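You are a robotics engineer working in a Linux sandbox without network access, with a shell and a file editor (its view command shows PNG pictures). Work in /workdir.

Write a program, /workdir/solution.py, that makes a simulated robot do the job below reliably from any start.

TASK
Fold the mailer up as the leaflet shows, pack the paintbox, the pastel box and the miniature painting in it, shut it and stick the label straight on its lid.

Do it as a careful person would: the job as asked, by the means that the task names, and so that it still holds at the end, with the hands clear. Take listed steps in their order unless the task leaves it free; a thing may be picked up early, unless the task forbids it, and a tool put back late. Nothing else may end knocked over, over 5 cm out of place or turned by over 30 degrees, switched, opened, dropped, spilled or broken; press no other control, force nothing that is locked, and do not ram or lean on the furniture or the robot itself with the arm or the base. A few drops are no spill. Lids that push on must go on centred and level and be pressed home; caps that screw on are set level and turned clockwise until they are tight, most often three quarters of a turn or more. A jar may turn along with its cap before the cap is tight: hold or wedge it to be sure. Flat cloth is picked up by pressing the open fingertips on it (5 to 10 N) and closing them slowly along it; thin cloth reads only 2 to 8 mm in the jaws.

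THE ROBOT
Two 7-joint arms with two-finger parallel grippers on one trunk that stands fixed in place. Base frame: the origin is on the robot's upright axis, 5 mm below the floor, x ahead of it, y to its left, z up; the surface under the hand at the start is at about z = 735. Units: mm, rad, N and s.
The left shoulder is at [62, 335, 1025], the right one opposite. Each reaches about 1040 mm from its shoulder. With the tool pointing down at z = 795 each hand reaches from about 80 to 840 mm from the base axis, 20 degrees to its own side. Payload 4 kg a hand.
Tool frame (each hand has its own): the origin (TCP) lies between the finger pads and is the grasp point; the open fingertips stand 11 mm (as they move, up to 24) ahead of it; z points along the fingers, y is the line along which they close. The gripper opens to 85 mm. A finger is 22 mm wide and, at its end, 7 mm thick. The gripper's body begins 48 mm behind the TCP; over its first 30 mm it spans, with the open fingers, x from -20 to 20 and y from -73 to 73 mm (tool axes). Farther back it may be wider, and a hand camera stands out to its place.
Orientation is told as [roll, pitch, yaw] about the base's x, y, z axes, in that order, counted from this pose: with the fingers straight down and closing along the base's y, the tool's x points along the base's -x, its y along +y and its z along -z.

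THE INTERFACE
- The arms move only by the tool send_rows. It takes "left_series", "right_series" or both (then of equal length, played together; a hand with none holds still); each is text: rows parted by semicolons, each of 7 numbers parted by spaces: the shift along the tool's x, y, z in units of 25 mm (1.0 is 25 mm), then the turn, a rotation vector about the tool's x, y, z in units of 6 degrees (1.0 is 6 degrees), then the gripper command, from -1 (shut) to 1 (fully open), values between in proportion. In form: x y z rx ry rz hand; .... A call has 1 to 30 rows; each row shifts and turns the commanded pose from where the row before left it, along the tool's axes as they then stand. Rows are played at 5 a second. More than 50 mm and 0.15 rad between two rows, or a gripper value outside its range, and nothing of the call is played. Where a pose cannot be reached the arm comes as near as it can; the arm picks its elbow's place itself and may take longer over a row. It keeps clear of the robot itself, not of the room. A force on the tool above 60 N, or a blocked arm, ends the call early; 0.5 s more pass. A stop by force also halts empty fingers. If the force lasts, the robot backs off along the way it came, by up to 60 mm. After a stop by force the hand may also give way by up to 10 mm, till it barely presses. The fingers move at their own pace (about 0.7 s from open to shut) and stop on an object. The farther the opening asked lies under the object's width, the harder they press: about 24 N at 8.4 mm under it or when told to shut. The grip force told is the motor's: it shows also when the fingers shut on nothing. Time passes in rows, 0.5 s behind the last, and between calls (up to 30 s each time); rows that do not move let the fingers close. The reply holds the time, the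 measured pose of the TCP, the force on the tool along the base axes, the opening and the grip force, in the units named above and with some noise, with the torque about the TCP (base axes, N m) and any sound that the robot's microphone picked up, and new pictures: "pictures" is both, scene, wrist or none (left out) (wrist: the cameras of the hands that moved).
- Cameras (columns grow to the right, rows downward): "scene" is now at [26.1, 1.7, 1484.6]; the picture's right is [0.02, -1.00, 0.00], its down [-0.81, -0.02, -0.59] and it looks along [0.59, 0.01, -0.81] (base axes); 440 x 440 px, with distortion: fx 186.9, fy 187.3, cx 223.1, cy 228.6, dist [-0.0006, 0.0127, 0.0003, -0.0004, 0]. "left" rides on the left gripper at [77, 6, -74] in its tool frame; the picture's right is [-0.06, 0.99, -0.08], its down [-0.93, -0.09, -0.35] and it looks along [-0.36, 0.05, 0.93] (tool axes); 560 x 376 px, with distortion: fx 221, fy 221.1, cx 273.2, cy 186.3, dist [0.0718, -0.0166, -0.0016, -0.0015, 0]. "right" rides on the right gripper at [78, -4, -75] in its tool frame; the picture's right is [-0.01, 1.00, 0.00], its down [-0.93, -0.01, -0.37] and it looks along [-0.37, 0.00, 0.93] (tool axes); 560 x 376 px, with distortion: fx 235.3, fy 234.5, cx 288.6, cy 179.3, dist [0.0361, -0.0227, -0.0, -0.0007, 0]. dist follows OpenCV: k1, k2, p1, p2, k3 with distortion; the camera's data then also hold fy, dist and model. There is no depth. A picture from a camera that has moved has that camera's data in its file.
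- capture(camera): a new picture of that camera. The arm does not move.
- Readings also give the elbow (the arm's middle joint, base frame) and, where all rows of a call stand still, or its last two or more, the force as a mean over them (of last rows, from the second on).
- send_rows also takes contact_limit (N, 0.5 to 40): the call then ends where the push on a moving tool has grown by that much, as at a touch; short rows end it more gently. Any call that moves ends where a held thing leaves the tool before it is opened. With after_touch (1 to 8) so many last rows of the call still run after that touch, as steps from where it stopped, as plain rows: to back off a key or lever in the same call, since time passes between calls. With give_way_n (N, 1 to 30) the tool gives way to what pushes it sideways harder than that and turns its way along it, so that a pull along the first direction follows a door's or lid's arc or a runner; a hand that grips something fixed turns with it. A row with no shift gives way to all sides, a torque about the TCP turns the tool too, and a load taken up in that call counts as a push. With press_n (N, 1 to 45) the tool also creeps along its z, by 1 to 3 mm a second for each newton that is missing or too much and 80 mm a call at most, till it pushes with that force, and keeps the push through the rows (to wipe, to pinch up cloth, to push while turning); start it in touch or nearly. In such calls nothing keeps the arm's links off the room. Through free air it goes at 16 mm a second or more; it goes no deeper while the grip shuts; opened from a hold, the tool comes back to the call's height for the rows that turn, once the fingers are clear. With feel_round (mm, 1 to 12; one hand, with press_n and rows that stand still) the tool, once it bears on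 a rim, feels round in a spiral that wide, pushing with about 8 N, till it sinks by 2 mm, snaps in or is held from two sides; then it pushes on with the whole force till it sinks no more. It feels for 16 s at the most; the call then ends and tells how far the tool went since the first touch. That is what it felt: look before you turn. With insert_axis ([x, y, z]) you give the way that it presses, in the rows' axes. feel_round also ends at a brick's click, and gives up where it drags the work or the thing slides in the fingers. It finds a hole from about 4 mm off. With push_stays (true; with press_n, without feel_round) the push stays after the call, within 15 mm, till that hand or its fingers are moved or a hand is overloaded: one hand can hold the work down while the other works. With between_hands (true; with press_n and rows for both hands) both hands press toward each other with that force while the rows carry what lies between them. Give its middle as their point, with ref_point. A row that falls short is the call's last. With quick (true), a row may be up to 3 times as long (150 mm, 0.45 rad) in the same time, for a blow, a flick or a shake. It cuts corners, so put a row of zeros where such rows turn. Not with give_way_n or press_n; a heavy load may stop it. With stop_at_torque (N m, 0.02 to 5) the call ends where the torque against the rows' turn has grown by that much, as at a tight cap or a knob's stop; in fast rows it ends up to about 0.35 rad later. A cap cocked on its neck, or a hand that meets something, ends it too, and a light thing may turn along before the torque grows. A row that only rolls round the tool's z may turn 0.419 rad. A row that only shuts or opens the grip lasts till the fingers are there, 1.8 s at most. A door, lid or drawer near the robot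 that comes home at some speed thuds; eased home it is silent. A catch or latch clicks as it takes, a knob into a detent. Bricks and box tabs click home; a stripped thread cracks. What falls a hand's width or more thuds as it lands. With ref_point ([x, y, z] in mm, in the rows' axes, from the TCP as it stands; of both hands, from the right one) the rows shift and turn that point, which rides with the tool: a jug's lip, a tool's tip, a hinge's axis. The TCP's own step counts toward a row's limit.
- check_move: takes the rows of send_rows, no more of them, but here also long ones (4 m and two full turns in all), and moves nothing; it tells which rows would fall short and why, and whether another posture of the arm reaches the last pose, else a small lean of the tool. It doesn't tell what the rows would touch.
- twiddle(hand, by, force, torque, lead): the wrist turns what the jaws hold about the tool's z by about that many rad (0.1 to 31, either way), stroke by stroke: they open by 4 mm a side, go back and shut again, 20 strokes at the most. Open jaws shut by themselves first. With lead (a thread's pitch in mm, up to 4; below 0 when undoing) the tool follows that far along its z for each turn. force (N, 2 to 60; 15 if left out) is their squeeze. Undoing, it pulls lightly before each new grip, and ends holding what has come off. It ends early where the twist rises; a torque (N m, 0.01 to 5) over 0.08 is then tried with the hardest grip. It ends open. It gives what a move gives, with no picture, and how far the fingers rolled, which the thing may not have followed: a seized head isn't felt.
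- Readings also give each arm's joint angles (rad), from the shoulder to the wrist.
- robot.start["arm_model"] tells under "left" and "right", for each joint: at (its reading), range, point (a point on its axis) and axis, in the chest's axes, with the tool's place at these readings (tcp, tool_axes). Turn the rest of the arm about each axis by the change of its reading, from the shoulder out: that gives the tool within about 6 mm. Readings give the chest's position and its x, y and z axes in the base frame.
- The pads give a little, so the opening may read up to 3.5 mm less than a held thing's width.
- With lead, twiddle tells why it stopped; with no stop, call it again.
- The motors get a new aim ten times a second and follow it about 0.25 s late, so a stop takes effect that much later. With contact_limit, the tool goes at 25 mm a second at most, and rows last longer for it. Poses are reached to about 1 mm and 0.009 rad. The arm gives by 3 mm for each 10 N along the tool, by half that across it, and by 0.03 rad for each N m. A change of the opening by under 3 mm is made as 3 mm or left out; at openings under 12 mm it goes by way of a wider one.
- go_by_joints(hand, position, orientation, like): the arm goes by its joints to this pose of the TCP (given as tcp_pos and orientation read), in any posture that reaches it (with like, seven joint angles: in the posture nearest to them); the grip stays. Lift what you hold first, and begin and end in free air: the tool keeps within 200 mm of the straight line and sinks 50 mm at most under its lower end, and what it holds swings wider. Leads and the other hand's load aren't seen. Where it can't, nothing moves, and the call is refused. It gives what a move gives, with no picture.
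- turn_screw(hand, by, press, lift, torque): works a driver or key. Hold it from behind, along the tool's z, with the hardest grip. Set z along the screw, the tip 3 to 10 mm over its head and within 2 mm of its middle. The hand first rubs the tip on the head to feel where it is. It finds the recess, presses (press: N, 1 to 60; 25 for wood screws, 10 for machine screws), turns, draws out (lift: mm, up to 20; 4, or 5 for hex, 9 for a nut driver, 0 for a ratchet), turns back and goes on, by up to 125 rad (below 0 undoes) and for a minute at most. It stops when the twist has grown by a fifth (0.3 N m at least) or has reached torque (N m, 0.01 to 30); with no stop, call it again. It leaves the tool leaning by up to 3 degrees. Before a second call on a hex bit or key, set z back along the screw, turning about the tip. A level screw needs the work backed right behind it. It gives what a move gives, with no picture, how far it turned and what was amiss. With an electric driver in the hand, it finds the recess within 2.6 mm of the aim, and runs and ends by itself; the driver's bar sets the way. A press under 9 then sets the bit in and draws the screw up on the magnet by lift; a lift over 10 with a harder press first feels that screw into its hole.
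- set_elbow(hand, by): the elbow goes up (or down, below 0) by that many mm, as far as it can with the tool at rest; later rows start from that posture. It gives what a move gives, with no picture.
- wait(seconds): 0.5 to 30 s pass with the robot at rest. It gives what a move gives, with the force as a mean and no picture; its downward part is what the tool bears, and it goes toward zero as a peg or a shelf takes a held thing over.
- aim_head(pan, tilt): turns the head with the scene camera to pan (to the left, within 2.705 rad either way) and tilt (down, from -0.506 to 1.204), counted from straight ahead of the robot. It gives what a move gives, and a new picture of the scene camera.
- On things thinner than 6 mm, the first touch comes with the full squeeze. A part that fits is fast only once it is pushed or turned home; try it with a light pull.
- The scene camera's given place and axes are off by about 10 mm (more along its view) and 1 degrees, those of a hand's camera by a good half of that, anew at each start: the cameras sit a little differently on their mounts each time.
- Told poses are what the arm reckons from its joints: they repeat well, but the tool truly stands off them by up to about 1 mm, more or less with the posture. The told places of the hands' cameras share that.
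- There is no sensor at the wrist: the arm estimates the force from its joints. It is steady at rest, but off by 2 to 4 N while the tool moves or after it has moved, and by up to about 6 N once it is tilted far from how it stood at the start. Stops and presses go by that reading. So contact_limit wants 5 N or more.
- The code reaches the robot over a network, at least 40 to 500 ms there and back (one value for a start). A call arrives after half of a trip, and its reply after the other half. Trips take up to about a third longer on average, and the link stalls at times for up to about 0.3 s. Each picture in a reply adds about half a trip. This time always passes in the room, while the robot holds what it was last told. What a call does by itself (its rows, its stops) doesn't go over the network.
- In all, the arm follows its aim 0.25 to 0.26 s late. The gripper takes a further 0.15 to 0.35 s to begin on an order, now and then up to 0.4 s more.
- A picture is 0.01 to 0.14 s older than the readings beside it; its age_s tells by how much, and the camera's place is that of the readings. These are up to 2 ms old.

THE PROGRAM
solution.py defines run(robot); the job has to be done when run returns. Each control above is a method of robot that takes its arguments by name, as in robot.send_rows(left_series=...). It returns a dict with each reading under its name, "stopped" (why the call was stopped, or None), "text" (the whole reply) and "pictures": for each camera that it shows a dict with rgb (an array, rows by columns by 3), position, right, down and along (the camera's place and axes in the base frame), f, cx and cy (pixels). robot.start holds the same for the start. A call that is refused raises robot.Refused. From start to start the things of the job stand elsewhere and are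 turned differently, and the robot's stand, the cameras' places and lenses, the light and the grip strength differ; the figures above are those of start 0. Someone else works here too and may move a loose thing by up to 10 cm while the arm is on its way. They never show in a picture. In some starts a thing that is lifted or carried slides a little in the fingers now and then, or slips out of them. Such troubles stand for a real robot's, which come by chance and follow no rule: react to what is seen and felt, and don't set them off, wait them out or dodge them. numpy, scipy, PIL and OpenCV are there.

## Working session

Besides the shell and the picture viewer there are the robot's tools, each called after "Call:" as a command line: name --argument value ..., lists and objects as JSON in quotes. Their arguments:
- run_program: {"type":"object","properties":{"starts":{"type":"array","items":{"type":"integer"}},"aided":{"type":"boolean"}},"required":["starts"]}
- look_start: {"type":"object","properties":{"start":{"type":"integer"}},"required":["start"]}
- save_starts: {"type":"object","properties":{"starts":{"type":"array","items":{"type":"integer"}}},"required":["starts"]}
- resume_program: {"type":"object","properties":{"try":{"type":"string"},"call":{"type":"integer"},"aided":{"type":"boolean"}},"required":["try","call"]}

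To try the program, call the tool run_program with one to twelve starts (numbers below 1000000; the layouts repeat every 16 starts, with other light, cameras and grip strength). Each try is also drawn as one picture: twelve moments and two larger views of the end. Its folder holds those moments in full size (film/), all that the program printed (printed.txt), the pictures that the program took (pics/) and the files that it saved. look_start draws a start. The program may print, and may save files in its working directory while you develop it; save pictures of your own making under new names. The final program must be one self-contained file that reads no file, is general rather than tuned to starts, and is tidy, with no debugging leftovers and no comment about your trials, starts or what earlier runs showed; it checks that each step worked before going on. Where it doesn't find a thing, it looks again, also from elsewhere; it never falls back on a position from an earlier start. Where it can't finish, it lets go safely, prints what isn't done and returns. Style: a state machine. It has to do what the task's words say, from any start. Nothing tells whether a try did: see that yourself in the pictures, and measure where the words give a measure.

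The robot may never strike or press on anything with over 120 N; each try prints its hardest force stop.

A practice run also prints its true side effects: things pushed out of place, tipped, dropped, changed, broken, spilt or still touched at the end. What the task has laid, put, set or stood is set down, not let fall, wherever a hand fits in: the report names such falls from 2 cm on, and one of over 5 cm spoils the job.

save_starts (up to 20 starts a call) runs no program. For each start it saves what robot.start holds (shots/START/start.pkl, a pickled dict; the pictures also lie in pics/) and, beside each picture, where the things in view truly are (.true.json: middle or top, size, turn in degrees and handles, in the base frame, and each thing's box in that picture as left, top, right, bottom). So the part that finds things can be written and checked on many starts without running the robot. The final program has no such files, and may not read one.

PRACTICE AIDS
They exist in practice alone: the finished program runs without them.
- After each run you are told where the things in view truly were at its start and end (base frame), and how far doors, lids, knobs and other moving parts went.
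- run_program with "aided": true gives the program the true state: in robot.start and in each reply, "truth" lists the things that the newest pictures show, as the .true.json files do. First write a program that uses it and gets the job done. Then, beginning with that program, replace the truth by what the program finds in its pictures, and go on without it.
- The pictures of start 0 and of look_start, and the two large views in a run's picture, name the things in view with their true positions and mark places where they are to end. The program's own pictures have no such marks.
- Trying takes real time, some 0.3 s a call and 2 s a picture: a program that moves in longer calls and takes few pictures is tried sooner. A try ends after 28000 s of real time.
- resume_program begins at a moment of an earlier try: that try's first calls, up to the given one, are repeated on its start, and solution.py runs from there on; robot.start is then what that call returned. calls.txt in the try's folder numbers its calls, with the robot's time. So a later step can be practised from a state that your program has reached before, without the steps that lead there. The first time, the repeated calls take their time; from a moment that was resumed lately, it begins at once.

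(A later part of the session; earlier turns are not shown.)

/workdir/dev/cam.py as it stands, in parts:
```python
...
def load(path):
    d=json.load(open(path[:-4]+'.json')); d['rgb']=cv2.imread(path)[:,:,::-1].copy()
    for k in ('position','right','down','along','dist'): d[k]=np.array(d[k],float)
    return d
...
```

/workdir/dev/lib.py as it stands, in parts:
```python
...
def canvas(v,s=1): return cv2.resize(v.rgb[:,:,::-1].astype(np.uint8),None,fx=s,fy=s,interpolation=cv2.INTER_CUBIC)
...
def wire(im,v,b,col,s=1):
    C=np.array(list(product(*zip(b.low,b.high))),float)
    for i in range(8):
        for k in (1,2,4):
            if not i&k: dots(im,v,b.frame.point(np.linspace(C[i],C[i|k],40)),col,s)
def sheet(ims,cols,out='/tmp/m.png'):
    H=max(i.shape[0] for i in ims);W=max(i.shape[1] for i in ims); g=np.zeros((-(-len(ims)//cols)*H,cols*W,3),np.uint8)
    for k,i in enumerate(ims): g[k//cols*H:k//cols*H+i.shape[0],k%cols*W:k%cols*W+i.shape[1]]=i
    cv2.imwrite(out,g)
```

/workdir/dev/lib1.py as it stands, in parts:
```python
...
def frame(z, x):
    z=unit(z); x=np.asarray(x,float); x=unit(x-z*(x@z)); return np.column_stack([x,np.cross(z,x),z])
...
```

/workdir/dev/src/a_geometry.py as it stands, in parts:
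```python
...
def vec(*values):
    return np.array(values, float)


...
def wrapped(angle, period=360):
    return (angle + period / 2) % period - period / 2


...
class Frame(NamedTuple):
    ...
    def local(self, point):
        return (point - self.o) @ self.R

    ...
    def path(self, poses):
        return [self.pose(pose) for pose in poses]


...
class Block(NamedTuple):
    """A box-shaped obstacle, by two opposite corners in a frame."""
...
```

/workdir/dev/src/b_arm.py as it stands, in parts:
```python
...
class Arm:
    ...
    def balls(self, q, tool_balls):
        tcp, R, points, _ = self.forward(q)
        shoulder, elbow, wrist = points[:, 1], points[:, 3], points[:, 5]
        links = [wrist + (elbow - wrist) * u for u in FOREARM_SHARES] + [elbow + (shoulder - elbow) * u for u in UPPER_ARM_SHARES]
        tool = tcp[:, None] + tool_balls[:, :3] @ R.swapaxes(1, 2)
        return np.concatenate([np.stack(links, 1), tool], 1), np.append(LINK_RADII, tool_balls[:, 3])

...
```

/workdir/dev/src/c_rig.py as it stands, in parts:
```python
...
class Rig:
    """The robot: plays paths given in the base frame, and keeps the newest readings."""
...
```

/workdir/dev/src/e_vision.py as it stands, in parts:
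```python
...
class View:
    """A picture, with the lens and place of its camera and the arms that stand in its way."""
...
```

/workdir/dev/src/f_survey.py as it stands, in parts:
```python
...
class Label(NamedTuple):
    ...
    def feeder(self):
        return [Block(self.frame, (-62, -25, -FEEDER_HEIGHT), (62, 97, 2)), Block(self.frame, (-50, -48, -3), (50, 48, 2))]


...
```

Call:
run_program --starts '[16,17,18,19,20,21,22,23,24,25,26,27]' --aided true

```text
start 16: the program ran to its end; ended at 67 s after 35 calls; force stops 0; side effects: none; picture: runs/055_start16/film.png
truly, at the start (base frame, mm): mailer middle [557.0, 91.0, 737.0], turned -127.0 degrees; paintbox middle [356.0, 318.0, 744.0], turned 103.0 degrees; mailer inside top [560.0, 89.0, 738.0], turned -127.0 degrees; pastel box middle [559.0, 418.0, 743.0], turned 17.0 degrees; miniature painting middle [462.0, 380.0, 743.0], turned 172.0 degrees; label middle [511.0, -239.0, 810.0], turned -100.0 degrees; mailer right back ear middle [556.0, -60.0, 737.0], turned to 0.0 degrees (shut 90.0, open 0.0); mailer right outer wall middle [476.0, -15.0, 737.0], turned to -0.0 degrees (shut 90.0, open 0.0); mailer right wall top middle [453.0, -45.0, 737.0], turned to 0.0 degrees (shut 90.0, open 0.0); label feeder middle [546.0, -245.0, 773.0], turned -100.0 degrees; mailer right lid wing middle [634.0, -110.0, 737.0], turned to 0.0 degrees (shut 90.0, open 0.0); mailer right inner wall middle [430.0, -75.0, 737.0], turned to 0.0 degrees (shut 90.0, open 0.0); mailer back wall middle [631.0, 35.0, 737.0], turned to -0.0 degrees (shut 90.0, open 0.0); mailer lid middle [703.0, -20.0, 737.0], turned to -0.0 degrees (shut 90.0, open 0.0); mailer right front ear middle [411.0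, 51.0, 737.0], turned to -0.0 degrees (shut 90.0, open 0.0); mailer tuck flap middle [772.0, -73.0, 737.0], turned to -0.0 degrees (shut 90.0, open 0.0)
truly, at the end (base frame, mm): mailer middle [557.0, 91.0, 737.0], turned -127.0 degrees; paintbox middle [356.0, 318.0, 744.0], turned 103.0 degrees; mailer inside top [560.0, 89.0, 738.0], turned -127.0 degrees; pastel box middle [559.0, 418.0, 743.0], turned 17.0 degrees; miniature painting middle [462.0, 380.0, 743.0], turned 172.0 degrees; label middle [511.0, -239.0, 810.0], turned -100.0 degrees
truly, parts that move: mailer right back ear turns from 90 (shut) to 0 (open) degrees: 0 at the start, 0 to 0 on the way, 0 at the end; mailer right outer wall turns from 90 (shut) to 0 (open) degrees: -0 at the start, -0 to -0 on the way, -0 at the end; mailer right wall top turns from 90 (shut) to 0 (open) degrees: 0 at the start, 0 to 0 on the way, 0 at the end; mailer right lid wing turns from 90 (shut) to 0 (open) degrees: 0 at the start, 0 to 0 on the way, 0 at the end; mailer right inner wall turns from 90 (shut) to 0 (open) degrees: 0 at the start, 0 to 0 on the way, 0 at the end; mailer back wall turns from 90 (shut) to 0 (open) degrees: -0 at the start, -0 to -0 on the way, -0 at the end; mailer lid turns from 90 (shut) to 0 (open) degrees: -0 at the start, -0 to -0 on the way, -0 at the end; mailer right front ear turns from 90 (shut) to 0 (open) degrees: -0 at the start, -0 to -0 on the way, -0 at the end

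start 17: the program ran to its end; ended at 92 s after 39 calls; force stops 0; side effects: none; picture: runs/055_start17/film.png
truly, at the start (base frame, mm): mailer middle [604.0, -268.0, 725.0], turned 83.0 degrees; paintbox middle [571.0, 197.0, 731.0], turned -72.0 degrees; mailer inside top [600.0, -267.0, 726.0], turned 83.0 degrees; pastel box middle [598.0, 55.0, 732.0], turned 107.0 degrees; miniature painting middle [460.0, 154.0, 731.0], turned 58.0 degrees; label middle [379.0, -497.0, 798.0], turned -107.0 degrees; mailer left outer wall middle [587.0, -400.0, 725.0], turned to -0.0 degrees (shut 90.0, open 0.0); mailer left back ear middle [498.0, -376.0, 725.0], turned to 0.0 degrees (shut 90.0, open 0.0); mailer left wall top middle [582.0, -438.0, 725.0], turned to 0.0 degrees (shut 90.0, open 0.0); mailer left inner wall middle [577.0, -475.0, 725.0], turned to 0.0 degrees (shut 90.0, open 0.0); label feeder middle [413.0, -507.0, 761.0], turned -107.0 degrees; mailer back wall middle [512.0, -256.0, 725.0], turned to -0.0 degrees (shut 90.0, open 0.0); mailer left front ear middle [679.0, -399.0, 725.0], turned to -0.0 degrees (shut 90.0, open 0.0); mailer left lid wing middle [408.0, -356.0, 725.0], turned to 0.0 degrees (shut 90.0, open 0.0); mailer front wall middle [695.0, -279.0, 725.0], turned to 0.0 degrees (shut 90.0, open 0.0); mailer lid middle [422.0, -244.0, 725.0], turned to -0.0 degrees (shut 90.0, open 0.0)
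truly, at the end (base frame, mm): mailer middle [604.0, -268.0, 725.0], turned 83.0 degrees; paintbox middle [571.0, 197.0, 731.0], turned -72.0 degrees; mailer inside top [600.0, -267.0, 726.0], turned 83.0 degrees; pastel box middle [598.0, 55.0, 732.0], turned 107.0 degrees; miniature painting middle [460.0, 154.0, 731.0], turned 58.0 degrees; label middle [379.0, -497.0, 798.0], turned -107.0 degrees; label feeder middle [413.0, -507.0, 761.0], turned -107.0 degrees; mailer left lid wing middle [408.0, -356.0, 725.0], turned to 0.0 degrees (shut 90.0, open 0.0)
truly, parts that move: mailer left outer wall turns from 90 (shut) to 0 (open) degrees: -0 at the start, -0 to -0 on the way, -0 at the end; mailer left back ear turns from 90 (shut) to 0 (open) degrees: 0 at the start, 0 to 0 on the way, 0 at the end; mailer left wall top turns from 90 (shut) to 0 (open) degrees: 0 at the start, 0 to 0 on the way, 0 at the end; mailer left inner wall turns from 90 (shut) to 0 (open) degrees: 0 at the start, 0 to 0 on the way, 0 at the end; mailer back wall turns from 90 (shut) to 0 (open) degrees: -0 at the start, -0 to -0 on the way, -0 at the end; mailer left front ear turns from 90 (shut) to 0 (open) degrees: -0 at the start, -0 to -0 on the way, -0 at the end; mailer left lid wing turns from 90 (shut) to 0 (open) degrees: 0 at the start, 0 to 0 on the way, 0 at the end; mailer front wall turns from 90 (shut) to 0 (open) degrees: 0 at the start, 0 to 0 on the way, 0 at the end

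start 18: the program ran to its end; ended at 81 s after 37 calls; force stops 0; side effects: none; picture: runs/055_start18/film.png
truly, at the start (base frame, mm): mailer middle [590.0, 252.0, 733.0], turned -180.0 degrees; paintbox middle [557.0, 462.0, 739.0], turned 157.0 degrees; mailer inside top [590.0, 248.0, 734.0], turned -180.0 degrees; pastel box middle [395.0, 534.0, 740.0], turned -127.0 degrees; miniature painting middle [398.0, 388.0, 740.0], turned -76.0 degrees; label middle [476.0, -143.0, 806.0], turned -75.0 degrees; mailer right lid wing middle [478.0, 68.0, 733.0], turned to 0.0 degrees (shut 90.0, open 0.0); mailer right back ear middle [470.0, 160.0, 733.0], turned to 0.0 degrees (shut 90.0, open 0.0); mailer lid middle [591.0, 68.0, 733.0], turned to -0.0 degrees (shut 90.0, open 0.0); label feeder middle [511.0, -134.0, 769.0], turned -75.0 degrees; mailer back wall middle [591.0, 159.0, 733.0], turned to -0.0 degrees (shut 90.0, open 0.0); mailer tuck flap middle [591.0, -19.0, 733.0], turned to -0.0 degrees (shut 90.0, open 0.0); mailer right outer wall middle [457.0, 251.0, 733.0], turned to -0.0 degrees (shut 90.0, open 0.0); mailer right wall top middle [418.0, 251.0, 733.0], turned to 0.0 degrees (shut 90.0, open 0.0); mailer right inner wall middle [381.0, 251.0, 733.0], turned to 0.0 degrees (shut 90.0, open 0.0); mailer right front ear middle [469.0, 343.0, 733.0], turned to -0.0 degrees (shut 90.0, open 0.0)
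truly, at the end (base frame, mm): mailer middle [590.0, 252.0, 733.0], turned -180.0 degrees; paintbox middle [557.0, 462.0, 739.0], turned 157.0 degrees; mailer inside top [590.0, 248.0, 734.0], turned -180.0 degrees; pastel box middle [395.0, 534.0, 740.0], turned -127.0 degrees; miniature painting middle [398.0, 388.0, 740.0], turned -76.0 degrees; label middle [476.0, -143.0, 806.0], turned -75.0 degrees
truly, parts that move: mailer right lid wing turns from 90 (shut) to 0 (open) degrees: 0 at the start, 0 to 0 on the way, 0 at the end; mailer right back ear turns from 90 (shut) to 0 (open) degrees: 0 at the start, 0 to 0 on the way, 0 at the end; mailer lid turns from 90 (shut) to 0 (open) degrees: -0 at the start, -0 to -0 on the way, -0 at the end; mailer back wall turns from 90 (shut) to 0 (open) degrees: -0 at the start, -0 to -0 on the way, -0 at the end; mailer tuck flap turns from 90 (shut) to 0 (open) degrees: -0 at the start, -0 to -0 on the way, -0 at the end; mailer right outer wall turns from 90 (shut) to 0 (open) degrees: -0 at the start, -0 to -0 on the way, -0 at the end; mailer right wall top turns from 90 (shut) to 0 (open) degrees: 0 at the start, 0 to 0 on the way, 0 at the end; mailer right inner wall turns from 90 (shut) to 0 (open) degrees: 0 at the start, 0 to 0 on the way, 0 at the end

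start 19: the program ran to its end; ended at 75 s after 37 calls; force stops 0; side effects: none; picture: runs/055_start19/film.png
truly, at the start (base frame, mm): mailer middle [561.0, 174.0, 723.0], turned -163.0 degrees; paintbox middle [544.0, 476.0, 730.0], turned 152.0 degrees; mailer inside top [562.0, 170.0, 725.0], turned -163.0 degrees; pastel box middle [413.0, 433.0, 731.0], turned 105.0 degrees; miniature painting middle [598.0, 377.0, 729.0], turned -157.0 degrees; label middle [653.0, -235.0, 797.0], turned -75.0 degrees; mailer right back ear middle [472.0, 52.0, 723.0], turned to 0.0 degrees (shut 90.0, open 0.0); mailer right lid wing middle [506.0, -34.0, 723.0], turned to 0.0 degrees (shut 90.0, open 0.0); mailer right inner wall middle [360.0, 113.0, 723.0], turned to -0.0 degrees (shut 90.0, open 0.0); mailer right wall top middle [397.0, 124.0, 723.0], turned to -0.0 degrees (shut 90.0, open 0.0); mailer right outer wall middle [433.0, 135.0, 723.0], turned to -0.0 degrees (shut 90.0, open 0.0); mailer front wall middle [534.0, 262.0, 723.0], turned to 0.0 degrees (shut 90.0, open 0.0); mailer left front ear middle [650.0, 296.0, 723.0], turned to -0.0 degrees (shut 90.0, open 0.0); mailer right front ear middle [419.0, 226.0, 723.0], turned to -0.0 degrees (shut 90.0, open 0.0); mailer back wall middle [588.0, 85.0, 723.0], turned to -0.0 degrees (shut 90.0, open 0.0); mailer lid middle [614.0, -2.0, 723.0], turned to -0.0 degrees (shut 90.0, open 0.0)
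truly, at the end (base frame, mm): mailer middle [561.0, 174.0, 723.0], turned -163.0 degrees; paintbox middle [544.0, 476.0, 730.0], turned 152.0 degrees; mailer inside top [562.0, 170.0, 725.0], turned -163.0 degrees; pastel box middle [413.0, 433.0, 731.0], turned 105.0 degrees; miniature painting middle [598.0, 377.0, 729.0], turned -157.0 degrees; label middle [653.0, -235.0, 797.0], turned -75.0 degrees
truly, parts that move: mailer right back ear turns from 90 (shut) to 0 (open) degrees: 0 at the start, 0 to 0 on the way, 0 at the end; mailer right lid wing turns from 90 (shut) to 0 (open) degrees: 0 at the start, 0 to 0 on the way, 0 at the end; mailer right inner wall turns from 90 (shut) to 0 (open) degrees: -0 at the start, -0 to -0 on the way, -0 at the end; mailer right wall top turns from 90 (shut) to 0 (open) degrees: -0 at the start, -0 to -0 on the way, -0 at the end; mailer right outer wall turns from 90 (shut) to 0 (open) degrees: -0 at the start, -0 to -0 on the way, -0 at the end; mailer front wall turns from 90 (shut) to 0 (open) degrees: 0 at the start, 0 to 0 on the way, 0 at the end; mailer left front ear turns from 90 (shut) to 0 (open) degrees: -0 at the start, -0 to -0 on the way, -0 at the end; mailer right front ear turns from 90 (shut) to 0 (open) degrees: -0 at the start, -0 to -0 on the way, -0 at the end

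start 20: the program ran to its end; ended at 100 s after 38 calls; force stops 0; side effects: none; picture: runs/055_start20/film.png
truly, at the start (base frame, mm): mailer middle [439.0, 205.0, 722.0], turned -91.0 degrees; paintbox middle [557.0, 453.0, 728.0], turned 136.0 degrees; mailer inside top [443.0, 205.0, 723.0], turned -91.0 degrees; pastel box middle [394.0, 545.0, 728.0], turned 140.0 degrees; miniature painting middle [306.0, 395.0, 728.0], turned 142.0 degrees; label middle [600.0, -216.0, 795.0], turned -78.0 degrees; mailer right wall top middle [436.0, 33.0, 722.0], turned to 0.0 degrees (shut 90.0, open 0.0); mailer right front ear middle [346.0, 85.0, 722.0], turned to -0.0 degrees (shut 90.0, open 0.0); mailer right inner wall middle [436.0, -5.0, 722.0], turned to 0.0 degrees (shut 90.0, open 0.0); mailer right outer wall middle [437.0, 71.0, 722.0], turned to -0.0 degrees (shut 90.0, open 0.0); mailer right back ear middle [528.0, 83.0, 722.0], turned to 0.0 degrees (shut 90.0, open 0.0); mailer front wall middle [346.0, 206.0, 722.0], turned to 0.0 degrees (shut 90.0, open 0.0); mailer left inner wall middle [442.0, 414.0, 722.0], turned to 0.0 degrees (shut 90.0, open 0.0); mailer left wall top middle [441.0, 377.0, 722.0], turned to 0.0 degrees (shut 90.0, open 0.0); mailer back wall middle [531.0, 203.0, 722.0], turned to -0.0 degrees (shut 90.0, open 0.0); mailer left outer wall middle [440.0, 338.0, 722.0], turned to -0.0 degrees (shut 90.0, open 0.0)
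truly, at the end (base frame, mm): mailer middle [439.0, 205.0, 722.0], turned -91.0 degrees; paintbox middle [557.0, 453.0, 728.0], turned 136.0 degrees; mailer inside top [443.0, 205.0, 723.0], turned -91.0 degrees; pastel box middle [394.0, 545.0, 728.0], turned 140.0 degrees; miniature painting middle [306.0, 395.0, 728.0], turned 142.0 degrees; label middle [600.0, -216.0, 795.0], turned -78.0 degrees; mailer left inner wall middle [442.0, 414.0, 722.0], turned to 0.0 degrees (shut 90.0, open 0.0); mailer left wall top middle [441.0, 377.0, 722.0], turned to 0.0 degrees (shut 90.0, open 0.0); mailer left front ear middle [349.0, 327.0, 722.0], turned to -0.0 degrees (shut 90.0, open 0.0)
truly, parts that move: mailer right wall top turns from 90 (shut) to 0 (open) degrees: 0 at the start, 0 to 0 on the way, 0 at the end; mailer right front ear turns from 90 (shut) to 0 (open) degrees: -0 at the start, -0 to -0 on the way, -0 at the end; mailer right inner wall turns from 90 (shut) to 0 (open) degrees: 0 at the start, 0 to 0 on the way, 0 at the end; mailer right outer wall turns from 90 (shut) to 0 (open) degrees: -0 at the start, -0 to -0 on the way, -0 at the end; mailer right back ear turns from 90 (shut) to 0 (open) degrees: 0 at the start, 0 to 0 on the way, 0 at the end; mailer front wall turns from 90 (shut) to 0 (open) degrees: 0 at the start, 0 to 0 on the way, 0 at the end; mailer left inner wall turns from 90 (shut) to 0 (open) degrees: 0 at the start, 0 to 0 on the way, 0 at the end; mailer left wall top turns from 90 (shut) to 0 (open) degrees: 0 at the start, 0 to 0 on the way, 0 at the end

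start 21: the program ran to its end; ended at 90 s after 36 calls; force stops 0; side effects: none; picture: runs/055_start21/film.png
truly, at the start (base frame, mm): mailer middle [535.0, 22.0, 739.0], turned -95.0 degrees; paintbox middle [368.0, 270.0, 745.0], turned 91.0 degrees; mailer inside top [539.0, 21.0, 740.0], turned -95.0 degrees; pastel box middle [536.0, 298.0, 745.0], turned -179.0 degrees; miniature painting middle [442.0, 503.0, 745.0], turned 52.0 degrees; label middle [305.0, -342.0, 812.0], turned -97.0 degrees; mailer right outer wall middle [523.0, -111.0, 739.0], turned to -0.0 degrees (shut 90.0, open 0.0); mailer right wall top middle [520.0, -150.0, 739.0], turned to 0.0 degrees (shut 90.0, open 0.0); mailer right back ear middle [615.0, -106.0, 739.0], turned to 0.0 degrees (shut 90.0, open 0.0); mailer right inner wall middle [517.0, -187.0, 739.0], turned to 0.0 degrees (shut 90.0, open 0.0); mailer right front ear middle [433.0, -91.0, 739.0], turned to -0.0 degrees (shut 90.0, open 0.0); mailer back wall middle [627.0, 14.0, 739.0], turned to -0.0 degrees (shut 90.0, open 0.0); mailer left inner wall middle [552.0, 230.0, 739.0], turned to 0.0 degrees (shut 90.0, open 0.0); mailer front wall middle [443.0, 29.0, 739.0], turned to 0.0 degrees (shut 90.0, open 0.0); mailer right lid wing middle [708.0, -107.0, 739.0], turned to 0.0 degrees (shut 90.0, open 0.0); mailer left wall top middle [549.0, 193.0, 739.0], turned to 0.0 degrees (shut 90.0, open 0.0)
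truly, at the end (base frame, mm): mailer middle [535.0, 22.0, 739.0], turned -95.0 degrees; paintbox middle [368.0, 270.0, 745.0], turned 91.0 degrees; mailer inside top [539.0, 21.0, 740.0], turned -95.0 degrees; pastel box middle [536.0, 298.0, 745.0], turned -179.0 degrees; miniature painting middle [442.0, 503.0, 745.0], turned 52.0 degrees; label middle [305.0, -342.0, 812.0], turned -97.0 degrees; label feeder middle [340.0, -347.0, 775.0], turned -97.0 degrees
truly, parts that move: mailer right outer wall turns from 90 (shut) to 0 (open) degrees: -0 at the start, -0 to -0 on the way, -0 at the end; mailer right wall top turns from 90 (shut) to 0 (open) degrees: 0 at the start, 0 to 0 on the way, 0 at the end; mailer right back ear turns from 90 (shut) to 0 (open) degrees: 0 at the start, 0 to 0 on the way, 0 at the end; mailer right inner wall turns from 90 (shut) to 0 (open) degrees: 0 at the start, 0 to 0 on the way, 0 at the end; mailer right front ear turns from 90 (shut) to 0 (open) degrees: -0 at the start, -0 to -0 on the way, -0 at the end; mailer back wall turns from 90 (shut) to 0 (open) degrees: -0 at the start, -0 to -0 on the way, -0 at the end; mailer left inner wall turns from 90 (shut) to 0 (open) degrees: 0 at the start, 0 to 0 on the way, 0 at the end; mailer front wall turns from 90 (shut) to 0 (open) degrees: 0 at the start, 0 to 0 on the way, 0 at the end

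start 22: the program ran to its end; ended at 94 s after 45 calls; force stops 0; side effects: none; picture: runs/055_start22/film.png
truly, at the start (base frame, mm): mailer middle [544.0, -17.0, 722.0], turned 30.0 degrees; paintbox middle [325.0, 456.0, 729.0], turned 131.0 degrees; mailer inside top [542.0, -13.0, 724.0], turned 30.0 degrees; pastel box middle [488.0, 319.0, 728.0], turned 54.0 degrees; miniature painting middle [631.0, 293.0, 729.0], turned -132.0 degrees; label middle [312.0, -288.0, 796.0], turned -116.0 degrees; mailer tuck flap middle [410.0, 218.0, 722.0], turned to -0.0 degrees (shut 90.0, open 0.0); mailer right lid wing middle [552.0, 198.0, 722.0], turned to 0.0 degrees (shut 90.0, open 0.0); mailer left outer wall middle [428.0, -83.0, 722.0], turned to -0.0 degrees (shut 90.0, open 0.0); mailer left wall top middle [395.0, -102.0, 722.0], turned to 0.0 degrees (shut 90.0, open 0.0); mailer left front ear middle [484.0, -156.0, 722.0], turned to -0.0 degrees (shut 90.0, open 0.0); mailer left back ear middle [394.0, 3.0, 722.0], turned to 0.0 degrees (shut 90.0, open 0.0); mailer left inner wall middle [362.0, -120.0, 722.0], turned to 0.0 degrees (shut 90.0, open 0.0); leaflet middle [804.0, 462.0, 853.0], turned -95.0 degrees; mailer lid middle [453.0, 143.0, 722.0], turned to -0.0 degrees (shut 90.0, open 0.0); mailer front wall middle [590.0, -97.0, 722.0], turned to 0.0 degrees (shut 90.0, open 0.0)
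truly, at the end (base frame, mm): mailer middle [544.0, -17.0, 722.0], turned 30.0 degrees; paintbox middle [325.0, 456.0, 729.0], turned 131.0 degrees; mailer inside top [542.0, -13.0, 724.0], turned 30.0 degrees; pastel box middle [488.0, 319.0, 728.0], turned 54.0 degrees; miniature painting middle [631.0, 293.0, 729.0], turned -132.0 degrees; label middle [312.0, -288.0, 796.0], turned -116.0 degrees; label feeder middle [344.0, -303.0, 758.0], turned -116.0 degrees
truly, parts that move: mailer tuck flap turns from 90 (shut) to 0 (open) degrees: -0 at the start, -0 to -0 on the way, -0 at the end; mailer right lid wing turns from 90 (shut) to 0 (open) degrees: 0 at the start, 0 to 0 on the way, 0 at the end; mailer left outer wall turns from 90 (shut) to 0 (open) degrees: -0 at the start, -0 to -0 on the way, -0 at the end; mailer left wall top turns from 90 (shut) to 0 (open) degrees: 0 at the start, 0 to 0 on the way, 0 at the end; mailer left front ear turns from 90 (shut) to 0 (open) degrees: -0 at the start, -0 to -0 on the way, -0 at the end; mailer left back ear turns from 90 (shut) to 0 (open) degrees: 0 at the start, 0 to 0 on the way, 0 at the end; mailer left inner wall turns from 90 (shut) to 0 (open) degrees: 0 at the start, 0 to 0 on the way, 0 at the end; mailer lid turns from 90 (shut) to 0 (open) degrees: -0 at the start, -0 to -0 on the way, -0 at the end

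start 23: the program ran to its end; ended at 75 s after 32 calls; force stops 0; side effects: none; picture: runs/055_start23/film.png
truly, at the start (base frame, mm): mailer middle [411.0, -88.0, 730.0], turned -134.0 degrees; paintbox middle [462.0, 171.0, 736.0], turned 9.0 degrees; mailer inside top [414.0, -91.0, 731.0], turned -134.0 degrees; pastel box middle [421.0, 272.0, 736.0], turned 104.0 degrees; miniature painting middle [624.0, 126.0, 736.0], turned -55.0 degrees; label middle [409.0, -492.0, 803.0], turned -88.0 degrees; mailer left inner wall middle [557.0, 63.0, 730.0], turned to 0.0 degrees (shut 90.0, open 0.0); mailer left front ear middle [429.0, 62.0, 730.0], turned to -0.0 degrees (shut 90.0, open 0.0); mailer left wall top middle [531.0, 36.0, 730.0], turned to 0.0 degrees (shut 90.0, open 0.0); mailer right lid wing middle [464.0, -297.0, 730.0], turned to 0.0 degrees (shut 90.0, open 0.0); mailer lid middle [543.0, -216.0, 730.0], turned to -0.0 degrees (shut 90.0, open 0.0); mailer right back ear middle [393.0, -238.0, 730.0], turned to 0.0 degrees (shut 90.0, open 0.0); mailer left outer wall middle [504.0, 8.0, 730.0], turned to -0.0 degrees (shut 90.0, open 0.0); mailer back wall middle [478.0, -152.0, 730.0], turned to -0.0 degrees (shut 90.0, open 0.0); mailer tuck flap middle [606.0, -276.0, 730.0], turned to -0.0 degrees (shut 90.0, open 0.0); label feeder middle [445.0, -491.0, 766.0], turned -88.0 degrees
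truly, at the end (base frame, mm): mailer middle [411.0, -88.0, 730.0], turned -134.0 degrees; paintbox middle [462.0, 171.0, 736.0], turned 9.0 degrees; mailer inside top [414.0, -91.0, 731.0], turned -134.0 degrees; pastel box middle [421.0, 272.0, 736.0], turned 104.0 degrees; miniature painting middle [624.0, 126.0, 736.0], turned -55.0 degrees; label middle [409.0, -492.0, 803.0], turned -88.0 degrees; label feeder middle [445.0, -491.0, 766.0], turned -88.0 degrees
truly, parts that move: mailer left inner wall turns from 90 (shut) to 0 (open) degrees: 0 at the start, 0 to 0 on the way, 0 at the end; mailer left front ear turns from 90 (shut) to 0 (open) degrees: -0 at the start, -0 to -0 on the way, -0 at the end; mailer left wall top turns from 90 (shut) to 0 (open) degrees: 0 at the start, 0 to 0 on the way, 0 at the end; mailer right lid wing turns from 90 (shut) to 0 (open) degrees: 0 at the start, 0 to 0 on the way, 0 at the end; mailer lid turns from 90 (shut) to 0 (open) degrees: -0 at the start, -0 to -0 on the way, -0 at the end; mailer right back ear turns from 90 (shut) to 0 (open) degrees: 0 at the start, 0 to 0 on the way, 0 at the end; mailer left outer wall turns from 90 (shut) to 0 (open) degrees: -0 at the start, -0 to -0 on the way, -0 at the end; mailer back wall turns from 90 (shut) to 0 (open) degrees: -0 at the start, -0 to -0 on the way, -0 at the end

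start 24: the program ran to its end; ended at 74 s after 35 calls; force stops 0; side effects: none; picture: runs/055_start24/film.png
truly, at the start (base frame, mm): mailer middle [593.0, -53.0, 729.0], turned 77.0 degrees; paintbox middle [591.0, 326.0, 736.0], turned 116.0 degrees; mailer inside top [589.0, -52.0, 731.0], turned 77.0 degrees; pastel box middle [499.0, 313.0, 736.0], turned 12.0 degrees; miniature painting middle [400.0, 242.0, 736.0], turned -96.0 degrees; label middle [569.0, -365.0, 803.0], turned -92.0 degrees; mailer left back ear middle [477.0, -149.0, 729.0], turned to 0.0 degrees (shut 90.0, open 0.0); mailer left outer wall middle [562.0, -183.0, 729.0], turned to -0.0 degrees (shut 90.0, open 0.0); mailer left wall top middle [553.0, -220.0, 729.0], turned to 0.0 degrees (shut 90.0, open 0.0); mailer left inner wall middle [545.0, -257.0, 729.0], turned to 0.0 degrees (shut 90.0, open 0.0); mailer left lid wing middle [389.0, -120.0, 729.0], turned to 0.0 degrees (shut 90.0, open 0.0); mailer left front ear middle [654.0, -191.0, 729.0], turned to -0.0 degrees (shut 90.0, open 0.0); mailer back wall middle [503.0, -31.0, 729.0], turned to -0.0 degrees (shut 90.0, open 0.0); label feeder middle [605.0, -366.0, 765.0], turned -92.0 degrees; mailer lid middle [415.0, -10.0, 729.0], turned to -0.0 degrees (shut 90.0, open 0.0); mailer front wall middle [683.0, -74.0, 729.0], turned to 0.0 degrees (shut 90.0, open 0.0)
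truly, at the end (base frame, mm): mailer middle [593.0, -53.0, 729.0], turned 77.0 degrees; paintbox middle [591.0, 326.0, 736.0], turned 116.0 degrees; mailer inside top [589.0, -52.0, 731.0], turned 77.0 degrees; pastel box middle [499.0, 313.0, 736.0], turned 12.0 degrees; miniature painting middle [400.0, 242.0, 736.0], turned -96.0 degrees; label middle [569.0, -365.0, 803.0], turned -92.0 degrees
truly, parts that move: mailer left back ear turns from 90 (shut) to 0 (open) degrees: 0 at the start, 0 to 0 on the way, 0 at the end; mailer left outer wall turns from 90 (shut) to 0 (open) degrees: -0 at the start, -0 to -0 on the way, -0 at the end; mailer left wall top turns from 90 (shut) to 0 (open) degrees: 0 at the start, 0 to 0 on the way, 0 at the end; mailer left inner wall turns from 90 (shut) to 0 (open) degrees: 0 at the start, 0 to 0 on the way, 0 at the end; mailer left lid wing turns from 90 (shut) to 0 (open) degrees: 0 at the start, 0 to 0 on the way, 0 at the end; mailer left front ear turns from 90 (shut) to 0 (open) degrees: -0 at the start, -0 to -0 on the way, -0 at the end; mailer back wall turns from 90 (shut) to 0 (open) degrees: -0 at the start, -0 to -0 on the way, -0 at the end; mailer lid turns from 90 (shut) to 0 (open) degrees: -0 at the start, -0 to -0 on the way, -0 at the end

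start 25: the program ran to its end; ended at 59 s after 31 calls; force stops 0; side effects: none; picture: runs/055_start25/film.png
truly, at the start (base frame, mm): mailer middle [438.0, -150.0, 732.0], turned -93.0 degrees; paintbox middle [631.0, 302.0, 739.0], turned -5.0 degrees; mailer inside top [442.0, -150.0, 734.0], turned -93.0 degrees; pastel box middle [715.0, 213.0, 739.0], turned -106.0 degrees; miniature painting middle [696.0, 71.0, 738.0], turned 165.0 degrees; label middle [471.0, -498.0, 806.0], turned -88.0 degrees; mailer right outer wall middle [431.0, -284.0, 732.0], turned to -0.0 degrees (shut 90.0, open 0.0); mailer right back ear middle [523.0, -276.0, 732.0], turned to 0.0 degrees (shut 90.0, open 0.0); mailer right wall top middle [429.0, -322.0, 732.0], turned to 0.0 degrees (shut 90.0, open 0.0); mailer right inner wall middle [427.0, -359.0, 732.0], turned to 0.0 degrees (shut 90.0, open 0.0); mailer left inner wall middle [450.0, 59.0, 732.0], turned to 0.0 degrees (shut 90.0, open 0.0); mailer right front ear middle [341.0, -265.0, 732.0], turned to -0.0 degrees (shut 90.0, open 0.0); mailer left wall top middle [448.0, 21.0, 732.0], turned to 0.0 degrees (shut 90.0, open 0.0); mailer back wall middle [531.0, -156.0, 732.0], turned to -0.0 degrees (shut 90.0, open 0.0); mailer right lid wing middle [615.0, -274.0, 732.0], turned to 0.0 degrees (shut 90.0, open 0.0); label feeder middle [507.0, -497.0, 768.0], turned -88.0 degrees
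truly, at the end (base frame, mm): mailer middle [438.0, -150.0, 732.0], turned -93.0 degrees; paintbox middle [631.0, 302.0, 739.0], turned -5.0 degrees; mailer inside top [442.0, -150.0, 734.0], turned -93.0 degrees; pastel box middle [715.0, 213.0, 739.0], turned -106.0 degrees; miniature painting middle [696.0, 71.0, 738.0], turned 165.0 degrees; label middle [471.0, -498.0, 806.0], turned -88.0 degrees; label feeder middle [507.0, -497.0, 768.0], turned -88.0 degrees; mailer right inner wall middle [427.0, -359.0, 732.0], turned to 0.0 degrees (shut 90.0, open 0.0); mailer right wall top middle [429.0, -322.0, 732.0], turned to 0.0 degrees (shut 90.0, open 0.0)
truly, parts that move: mailer right outer wall turns from 90 (shut) to 0 (open) degrees: -0 at the start, -0 to -0 on the way, -0 at the end; mailer right back ear turns from 90 (shut) to 0 (open) degrees: 0 at the start, 0 to 0 on the way, 0 at the end; mailer right wall top turns from 90 (shut) to 0 (open) degrees: 0 at the start, 0 to 0 on the way, 0 at the end; mailer right inner wall turns from 90 (shut) to 0 (open) degrees: 0 at the start, 0 to 0 on the way, 0 at the end; mailer left inner wall turns from 90 (shut) to 0 (open) degrees: 0 at the start, 0 to 0 on the way, 0 at the end; mailer right front ear turns from 90 (shut) to 0 (open) degrees: -0 at the start, -0 to -0 on the way, -0 at the end; mailer left wall top turns from 90 (shut) to 0 (open) degrees: 0 at the start, 0 to 0 on the way, 0 at the end; mailer back wall turns from 90 (shut) to 0 (open) degrees: -0 at the start, -0 to -0 on the way, -0 at the end

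start 26: the program ran to its end; ended at 78 s after 37 calls; force stops 0; side effects: none; picture: runs/055_start26/film.png
truly, at the start (base frame, mm): mailer middle [509.0, -20.0, 725.0], turned -126.0 degrees; paintbox middle [496.0, 319.0, 732.0], turned 173.0 degrees; mailer inside top [513.0, -23.0, 727.0], turned -126.0 degrees; pastel box middle [610.0, 398.0, 731.0], turned 58.0 degrees; miniature painting middle [427.0, 216.0, 732.0], turned 166.0 degrees; label middle [702.0, -356.0, 799.0], turned -75.0 degrees; mailer right outer wall middle [432.0, -129.0, 725.0], turned to -0.0 degrees (shut 90.0, open 0.0); mailer right wall top middle [409.0, -160.0, 725.0], turned to 0.0 degrees (shut 90.0, open 0.0); mailer right front ear middle [365.0, -65.0, 725.0], turned to -0.0 degrees (shut 90.0, open 0.0); mailer right back ear middle [513.0, -172.0, 725.0], turned to 0.0 degrees (shut 90.0, open 0.0); mailer front wall middle [434.0, 33.0, 725.0], turned to 0.0 degrees (shut 90.0, open 0.0); mailer left inner wall middle [631.0, 150.0, 725.0], turned to 0.0 degrees (shut 90.0, open 0.0); mailer right inner wall middle [387.0, -191.0, 725.0], turned to 0.0 degrees (shut 90.0, open 0.0); mailer back wall middle [585.0, -74.0, 725.0], turned to -0.0 degrees (shut 90.0, open 0.0); mailer left front ear middle [506.0, 131.0, 725.0], turned to -0.0 degrees (shut 90.0, open 0.0); leaflet middle [891.0, 384.0, 857.0], turned -94.0 degrees
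truly, at the end (base frame, mm): mailer middle [509.0, -20.0, 725.0], turned -126.0 degrees; paintbox middle [496.0, 319.0, 732.0], turned 173.0 degrees; mailer inside top [513.0, -23.0, 727.0], turned -126.0 degrees; pastel box middle [610.0, 398.0, 731.0], turned 58.0 degrees; miniature painting middle [427.0, 216.0, 732.0], turned 166.0 degrees; label middle [702.0, -356.0, 799.0], turned -75.0 degrees
truly, parts that move: mailer right outer wall turns from 90 (shut) to 0 (open) degrees: -0 at the start, -0 to -0 on the way, -0 at the end; mailer right wall top turns from 90 (shut) to 0 (open) degrees: 0 at the start, 0 to 0 on the way, 0 at the end; mailer right front ear turns from 90 (shut) to 0 (open) degrees: -0 at the start, -0 to -0 on the way, -0 at the end; mailer right back ear turns from 90 (shut) to 0 (open) degrees: 0 at the start, 0 to 0 on the way, 0 at the end; mailer front wall turns from 90 (shut) to 0 (open) degrees: 0 at the start, 0 to 0 on the way, 0 at the end; mailer left inner wall turns from 90 (shut) to 0 (open) degrees: 0 at the start, 0 to 0 on the way, 0 at the end; mailer right inner wall turns from 90 (shut) to 0 (open) degrees: 0 at the start, 0 to 0 on the way, 0 at the end; mailer back wall turns from 90 (shut) to 0 (open) degrees: -0 at the start, -0 to -0 on the way, -0 at the end

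start 27: the program ran to its end; ended at 83 s after 42 calls; force stops 0; side effects: none; picture: runs/055_start27/film.png
truly, at the start (base frame, mm): mailer middle [428.0, -232.0, 741.0], turned 30.0 degrees; paintbox middle [681.0, 187.0, 748.0], turned -80.0 degrees; mailer inside top [426.0, -229.0, 743.0], turned 30.0 degrees; pastel box middle [644.0, 45.0, 748.0], turned -7.0 degrees; miniature painting middle [436.0, 155.0, 748.0], turned -22.0 degrees; label middle [259.0, -492.0, 815.0], turned -109.0 degrees; mailer right lid wing middle [434.0, -17.0, 741.0], turned to 0.0 degrees (shut 90.0, open 0.0); mailer right back ear middle [487.0, -93.0, 741.0], turned to 0.0 degrees (shut 90.0, open 0.0); mailer front wall middle [474.0, -312.0, 741.0], turned to 0.0 degrees (shut 90.0, open 0.0); mailer left front ear middle [369.0, -372.0, 741.0], turned to -0.0 degrees (shut 90.0, open 0.0); mailer right inner wall middle [609.0, -127.0, 741.0], turned to 0.0 degrees (shut 90.0, open 0.0); label feeder middle [292.0, -503.0, 777.0], turned -109.0 degrees; mailer right wall top middle [577.0, -146.0, 741.0], turned to 0.0 degrees (shut 90.0, open 0.0); mailer right outer wall middle [544.0, -165.0, 741.0], turned to -0.0 degrees (shut 90.0, open 0.0); mailer lid middle [336.0, -74.0, 741.0], turned to -0.0 degrees (shut 90.0, open 0.0); mailer tuck flap middle [292.0, 2.0, 741.0], turned to -0.0 degrees (shut 90.0, open 0.0)
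truly, at the end (base frame, mm): mailer middle [428.0, -232.0, 741.0], turned 30.0 degrees; paintbox middle [681.0, 187.0, 748.0], turned -80.0 degrees; mailer inside top [426.0, -229.0, 743.0], turned 30.0 degrees; pastel box middle [644.0, 45.0, 748.0], turned -7.0 degrees; miniature painting middle [436.0, 155.0, 748.0], turned -22.0 degrees; label middle [259.0, -492.0, 815.0], turned -109.0 degrees; label feeder middle [292.0, -503.0, 777.0], turned -109.0 degrees; mailer left front ear middle [369.0, -372.0, 741.0], turned to -0.0 degrees (shut 90.0, open 0.0); mailer left inner wall middle [247.0, -337.0, 741.0], turned to 0.0 degrees (shut 90.0, open 0.0); mailer left wall top middle [279.0, -318.0, 741.0], turned to -0.0 degrees (shut 90.0, open 0.0); mailer left outer wall middle [313.0, -299.0, 741.0], turned to -0.0 degrees (shut 90.0, open 0.0)
truly, parts that move: mailer right lid wing turns from 90 (shut) to 0 (open) degrees: 0 at the start, 0 to 0 on the way, 0 at the end; mailer right back ear turns from 90 (shut) to 0 (open) degrees: 0 at the start, 0 to 0 on the way, 0 at the end; mailer front wall turns from 90 (shut) to 0 (open) degrees: 0 at the start, 0 to 0 on the way, 0 at the end; mailer left front ear turns from 90 (shut) to 0 (open) degrees: -0 at the start, -0 to -0 on the way, -0 at the end; mailer right inner wall turns from 90 (shut) to 0 (open) degrees: 0 at the start, 0 to 0 on the way, 0 at the end; mailer right wall top turns from 90 (shut) to 0 (open) degrees: 0 at the start, 0 to 0 on the way, 0 at the end; mailer right outer wall turns from 90 (shut) to 0 (open) degrees: -0 at the start, -0 to -0 on the way, -0 at the end; mailer lid turns from 90 (shut) to 0 (open) degrees: -0 at the start, -0 to -0 on the way, -0 at the end
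```

```bash
cd /workdir; for d in runs/055_*; do grep -h -E "^end|trouble|refused|Trace|# " $d/log.txt | cut -c1-200; done; cat >> dev/lib.py <<'E'
def shots(run):
    """[(view, record)] of a run"""
    d=glob.glob(f'/workdir/runs/{run}*')[0]; recs=[eval(l,{**globals(),'array':np.array,'inf':np.inf}) for l in open(d+'/shots.txt')]
    files=sorted(glob.glob(d+'/pics/*.png'),key=lambda f:int(f.split('/')[-1].split('_')[0])); files=[f for f in files if '/000_' not in f]; out=[]
    for r in recs[::-1]:
        while r['camera'] not in files[-1].split('/')[-1]: files.pop()
        f=files.pop(); p=json.load(open(f[:-4]+'.json')); p['rgb']=cv2.imread(f)[:,:,::-1]
        class R: start=r['readings']
        rig=Rig(R); r['file']=f; r['rig']=rig
        out.append((View(p,r['job']['mounts'][r['camera']],*(np.concatenate(q) for q in zip(*(h.balls() for h in rig.hands.values())))),r))
    return out[::-1]
E
cat > /tmp/t.py <<'E'
import sys; sys.path.insert(0,'/workdir/dev')
from lib import *
ims=[]
for n in range(16,28):
    S=shots(f'055_start{n}'); v,r=S[0]; m,tb,l=(r2 for r2 in (S[1][1]['job'][k] for k in ('mailer','table','label')))
    T={k:t for _,r in S for k,t in r['truth'].items()}; L=T['label']
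    print(n,(l.frame.o-L['centre'])[:2],round(wrapped(l.frame.yaw-L['yaw'])),T['label feeder']['size'],L['size'],tb.half,len(tb.leaflet),'leaflet' in T and (tb.leaflet[0].frame.local(vec(*T['leaflet']['centre'])),round(tb.leaflet[0].frame.yaw-90-T['leaflet']['yaw'])),vec(*tb.leaflet[0].low))
    im=canvas(v); wire(im,v,Block(tb.frame,(*-tb.half,0),(*tb.half,0)),(0,255,0))
    for b in tb.leaflet[::3]+l.feeder(): wire(im,v,b,(255,255,0))
    ims.append(im[30:330])
sheet(ims,4)
E
python3 /tmp/t.py
```

```text
end #35 t67 real 10351..10395 cpu 2
end #39 t92 real 10321..10380 cpu 2
end #37 t81 real 10321..10373 cpu 2
end #37 t75 real 10350..10398 cpu 2
end #38 t100 real 10349..10410 cpu 2
end #36 t89 real 10335..10392 cpu 2
end #45 t94 real 10320..10381 cpu 2
end #32 t75 real 10350..10397 cpu 2
end #35 t74 real 10335..10385 cpu 2
end #31 t59 real 10320..10360 cpu 2
end #37 t78 real 10335..10386 cpu 2
end #42 t82 real 10335..10389 cpu 2
16 [24. -6.] 0 [120.0, 118.0, 75.0] [100.0, 95.0, 0.0] [371.  672.1] 4 (array([  3.6, -31.1, 138. ]), -1) [ -62.9 -251.8    0. ]
17 [-16.5   2. ] 2 [120.0, 118.0, 75.0] [100.0, 95.0, 0.0] [346.5 615.7] 4 (array([ 66.3,   7.5, 126. ]), 1) [ -62.9 -235.9    0. ]
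18 [  4. -12.] 0 [120.0, 118.0, 75.0] [100.0, 95.0, 0.0] [358.  651.1] 4 (array([ 60.1,  -5.5, 134. ]), 5) [ -63.  -239.4    0. ]
19 [  4.5 -15. ] 0 [120.0, 118.0, 75.0] [100.0, 95.0, 0.0] [366.4 661. ] 4 (array([ 45.2,   7.6, 125. ]), -10) [ -63.  -237.9    0. ]
20 [-20.   -1.5] 3 [120.0, 118.0, 75.0] [100.0, 95.0, 0.0] [346.4 638.4] 4 (array([ 85.9, -18.3, 123. ]), 1) [ -62.9 -235.5    0. ]
21 [-5. -3.] 2 [120.0, 118.0, 75.0] [100.0, 95.0, 0.0] [353.4 647.8] 4 (array([ 61.,   5., 140.]), -2) [ -62. -220.    0.]
22 [ 3.  10.5] 1 [120.0, 118.0, 75.0] [100.0, 95.0, 0.0] [354.9 645. ] 4 (array([ 44.4,  -5.5, 123. ]), 2) [ -62.9 -219.9    0. ]
23 [-4.  24.5] 3 [120.0, 118.0, 75.0] [100.0, 95.0, 0.0] [349.2 648.7] 4 (array([ 72.4, -36.4, 131. ]), -8) [ -62.9 -242.8    0. ]
24 [-6.5 -7.5] -3 [120.0, 118.0, 75.0] [100.0, 95.0, 0.0] [364.  661.6] 4 (array([ 62.4, -10.3, 130. ]), -12) [ -62.8 -247.6    0. ]
25 [16.5 -2. ] -2 [120.0, 118.0, 75.0] [100.0, 95.0, 0.0] [366.8 659.6] 4 (array([ 27.5, -18.8, 133. ]), 3) [ -62.9 -230.     0. ]
26 [-4.5 26. ] 0 [120.0, 118.0, 75.0] [100.0, 95.0, 0.0] [359.5 660.6] 4 (array([ 71.4, -55.8, 127. ]), 8) [ -62.9 -239.     0. ]
27 [151.  894.5] -176 [120.0, 118.0, 75.0] [100.0, 95.0, 0.0] [362.4 599.8] 4 (array([ 24., -25., 143.]), 3) [ -62.8 -239.9    0. ]
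```

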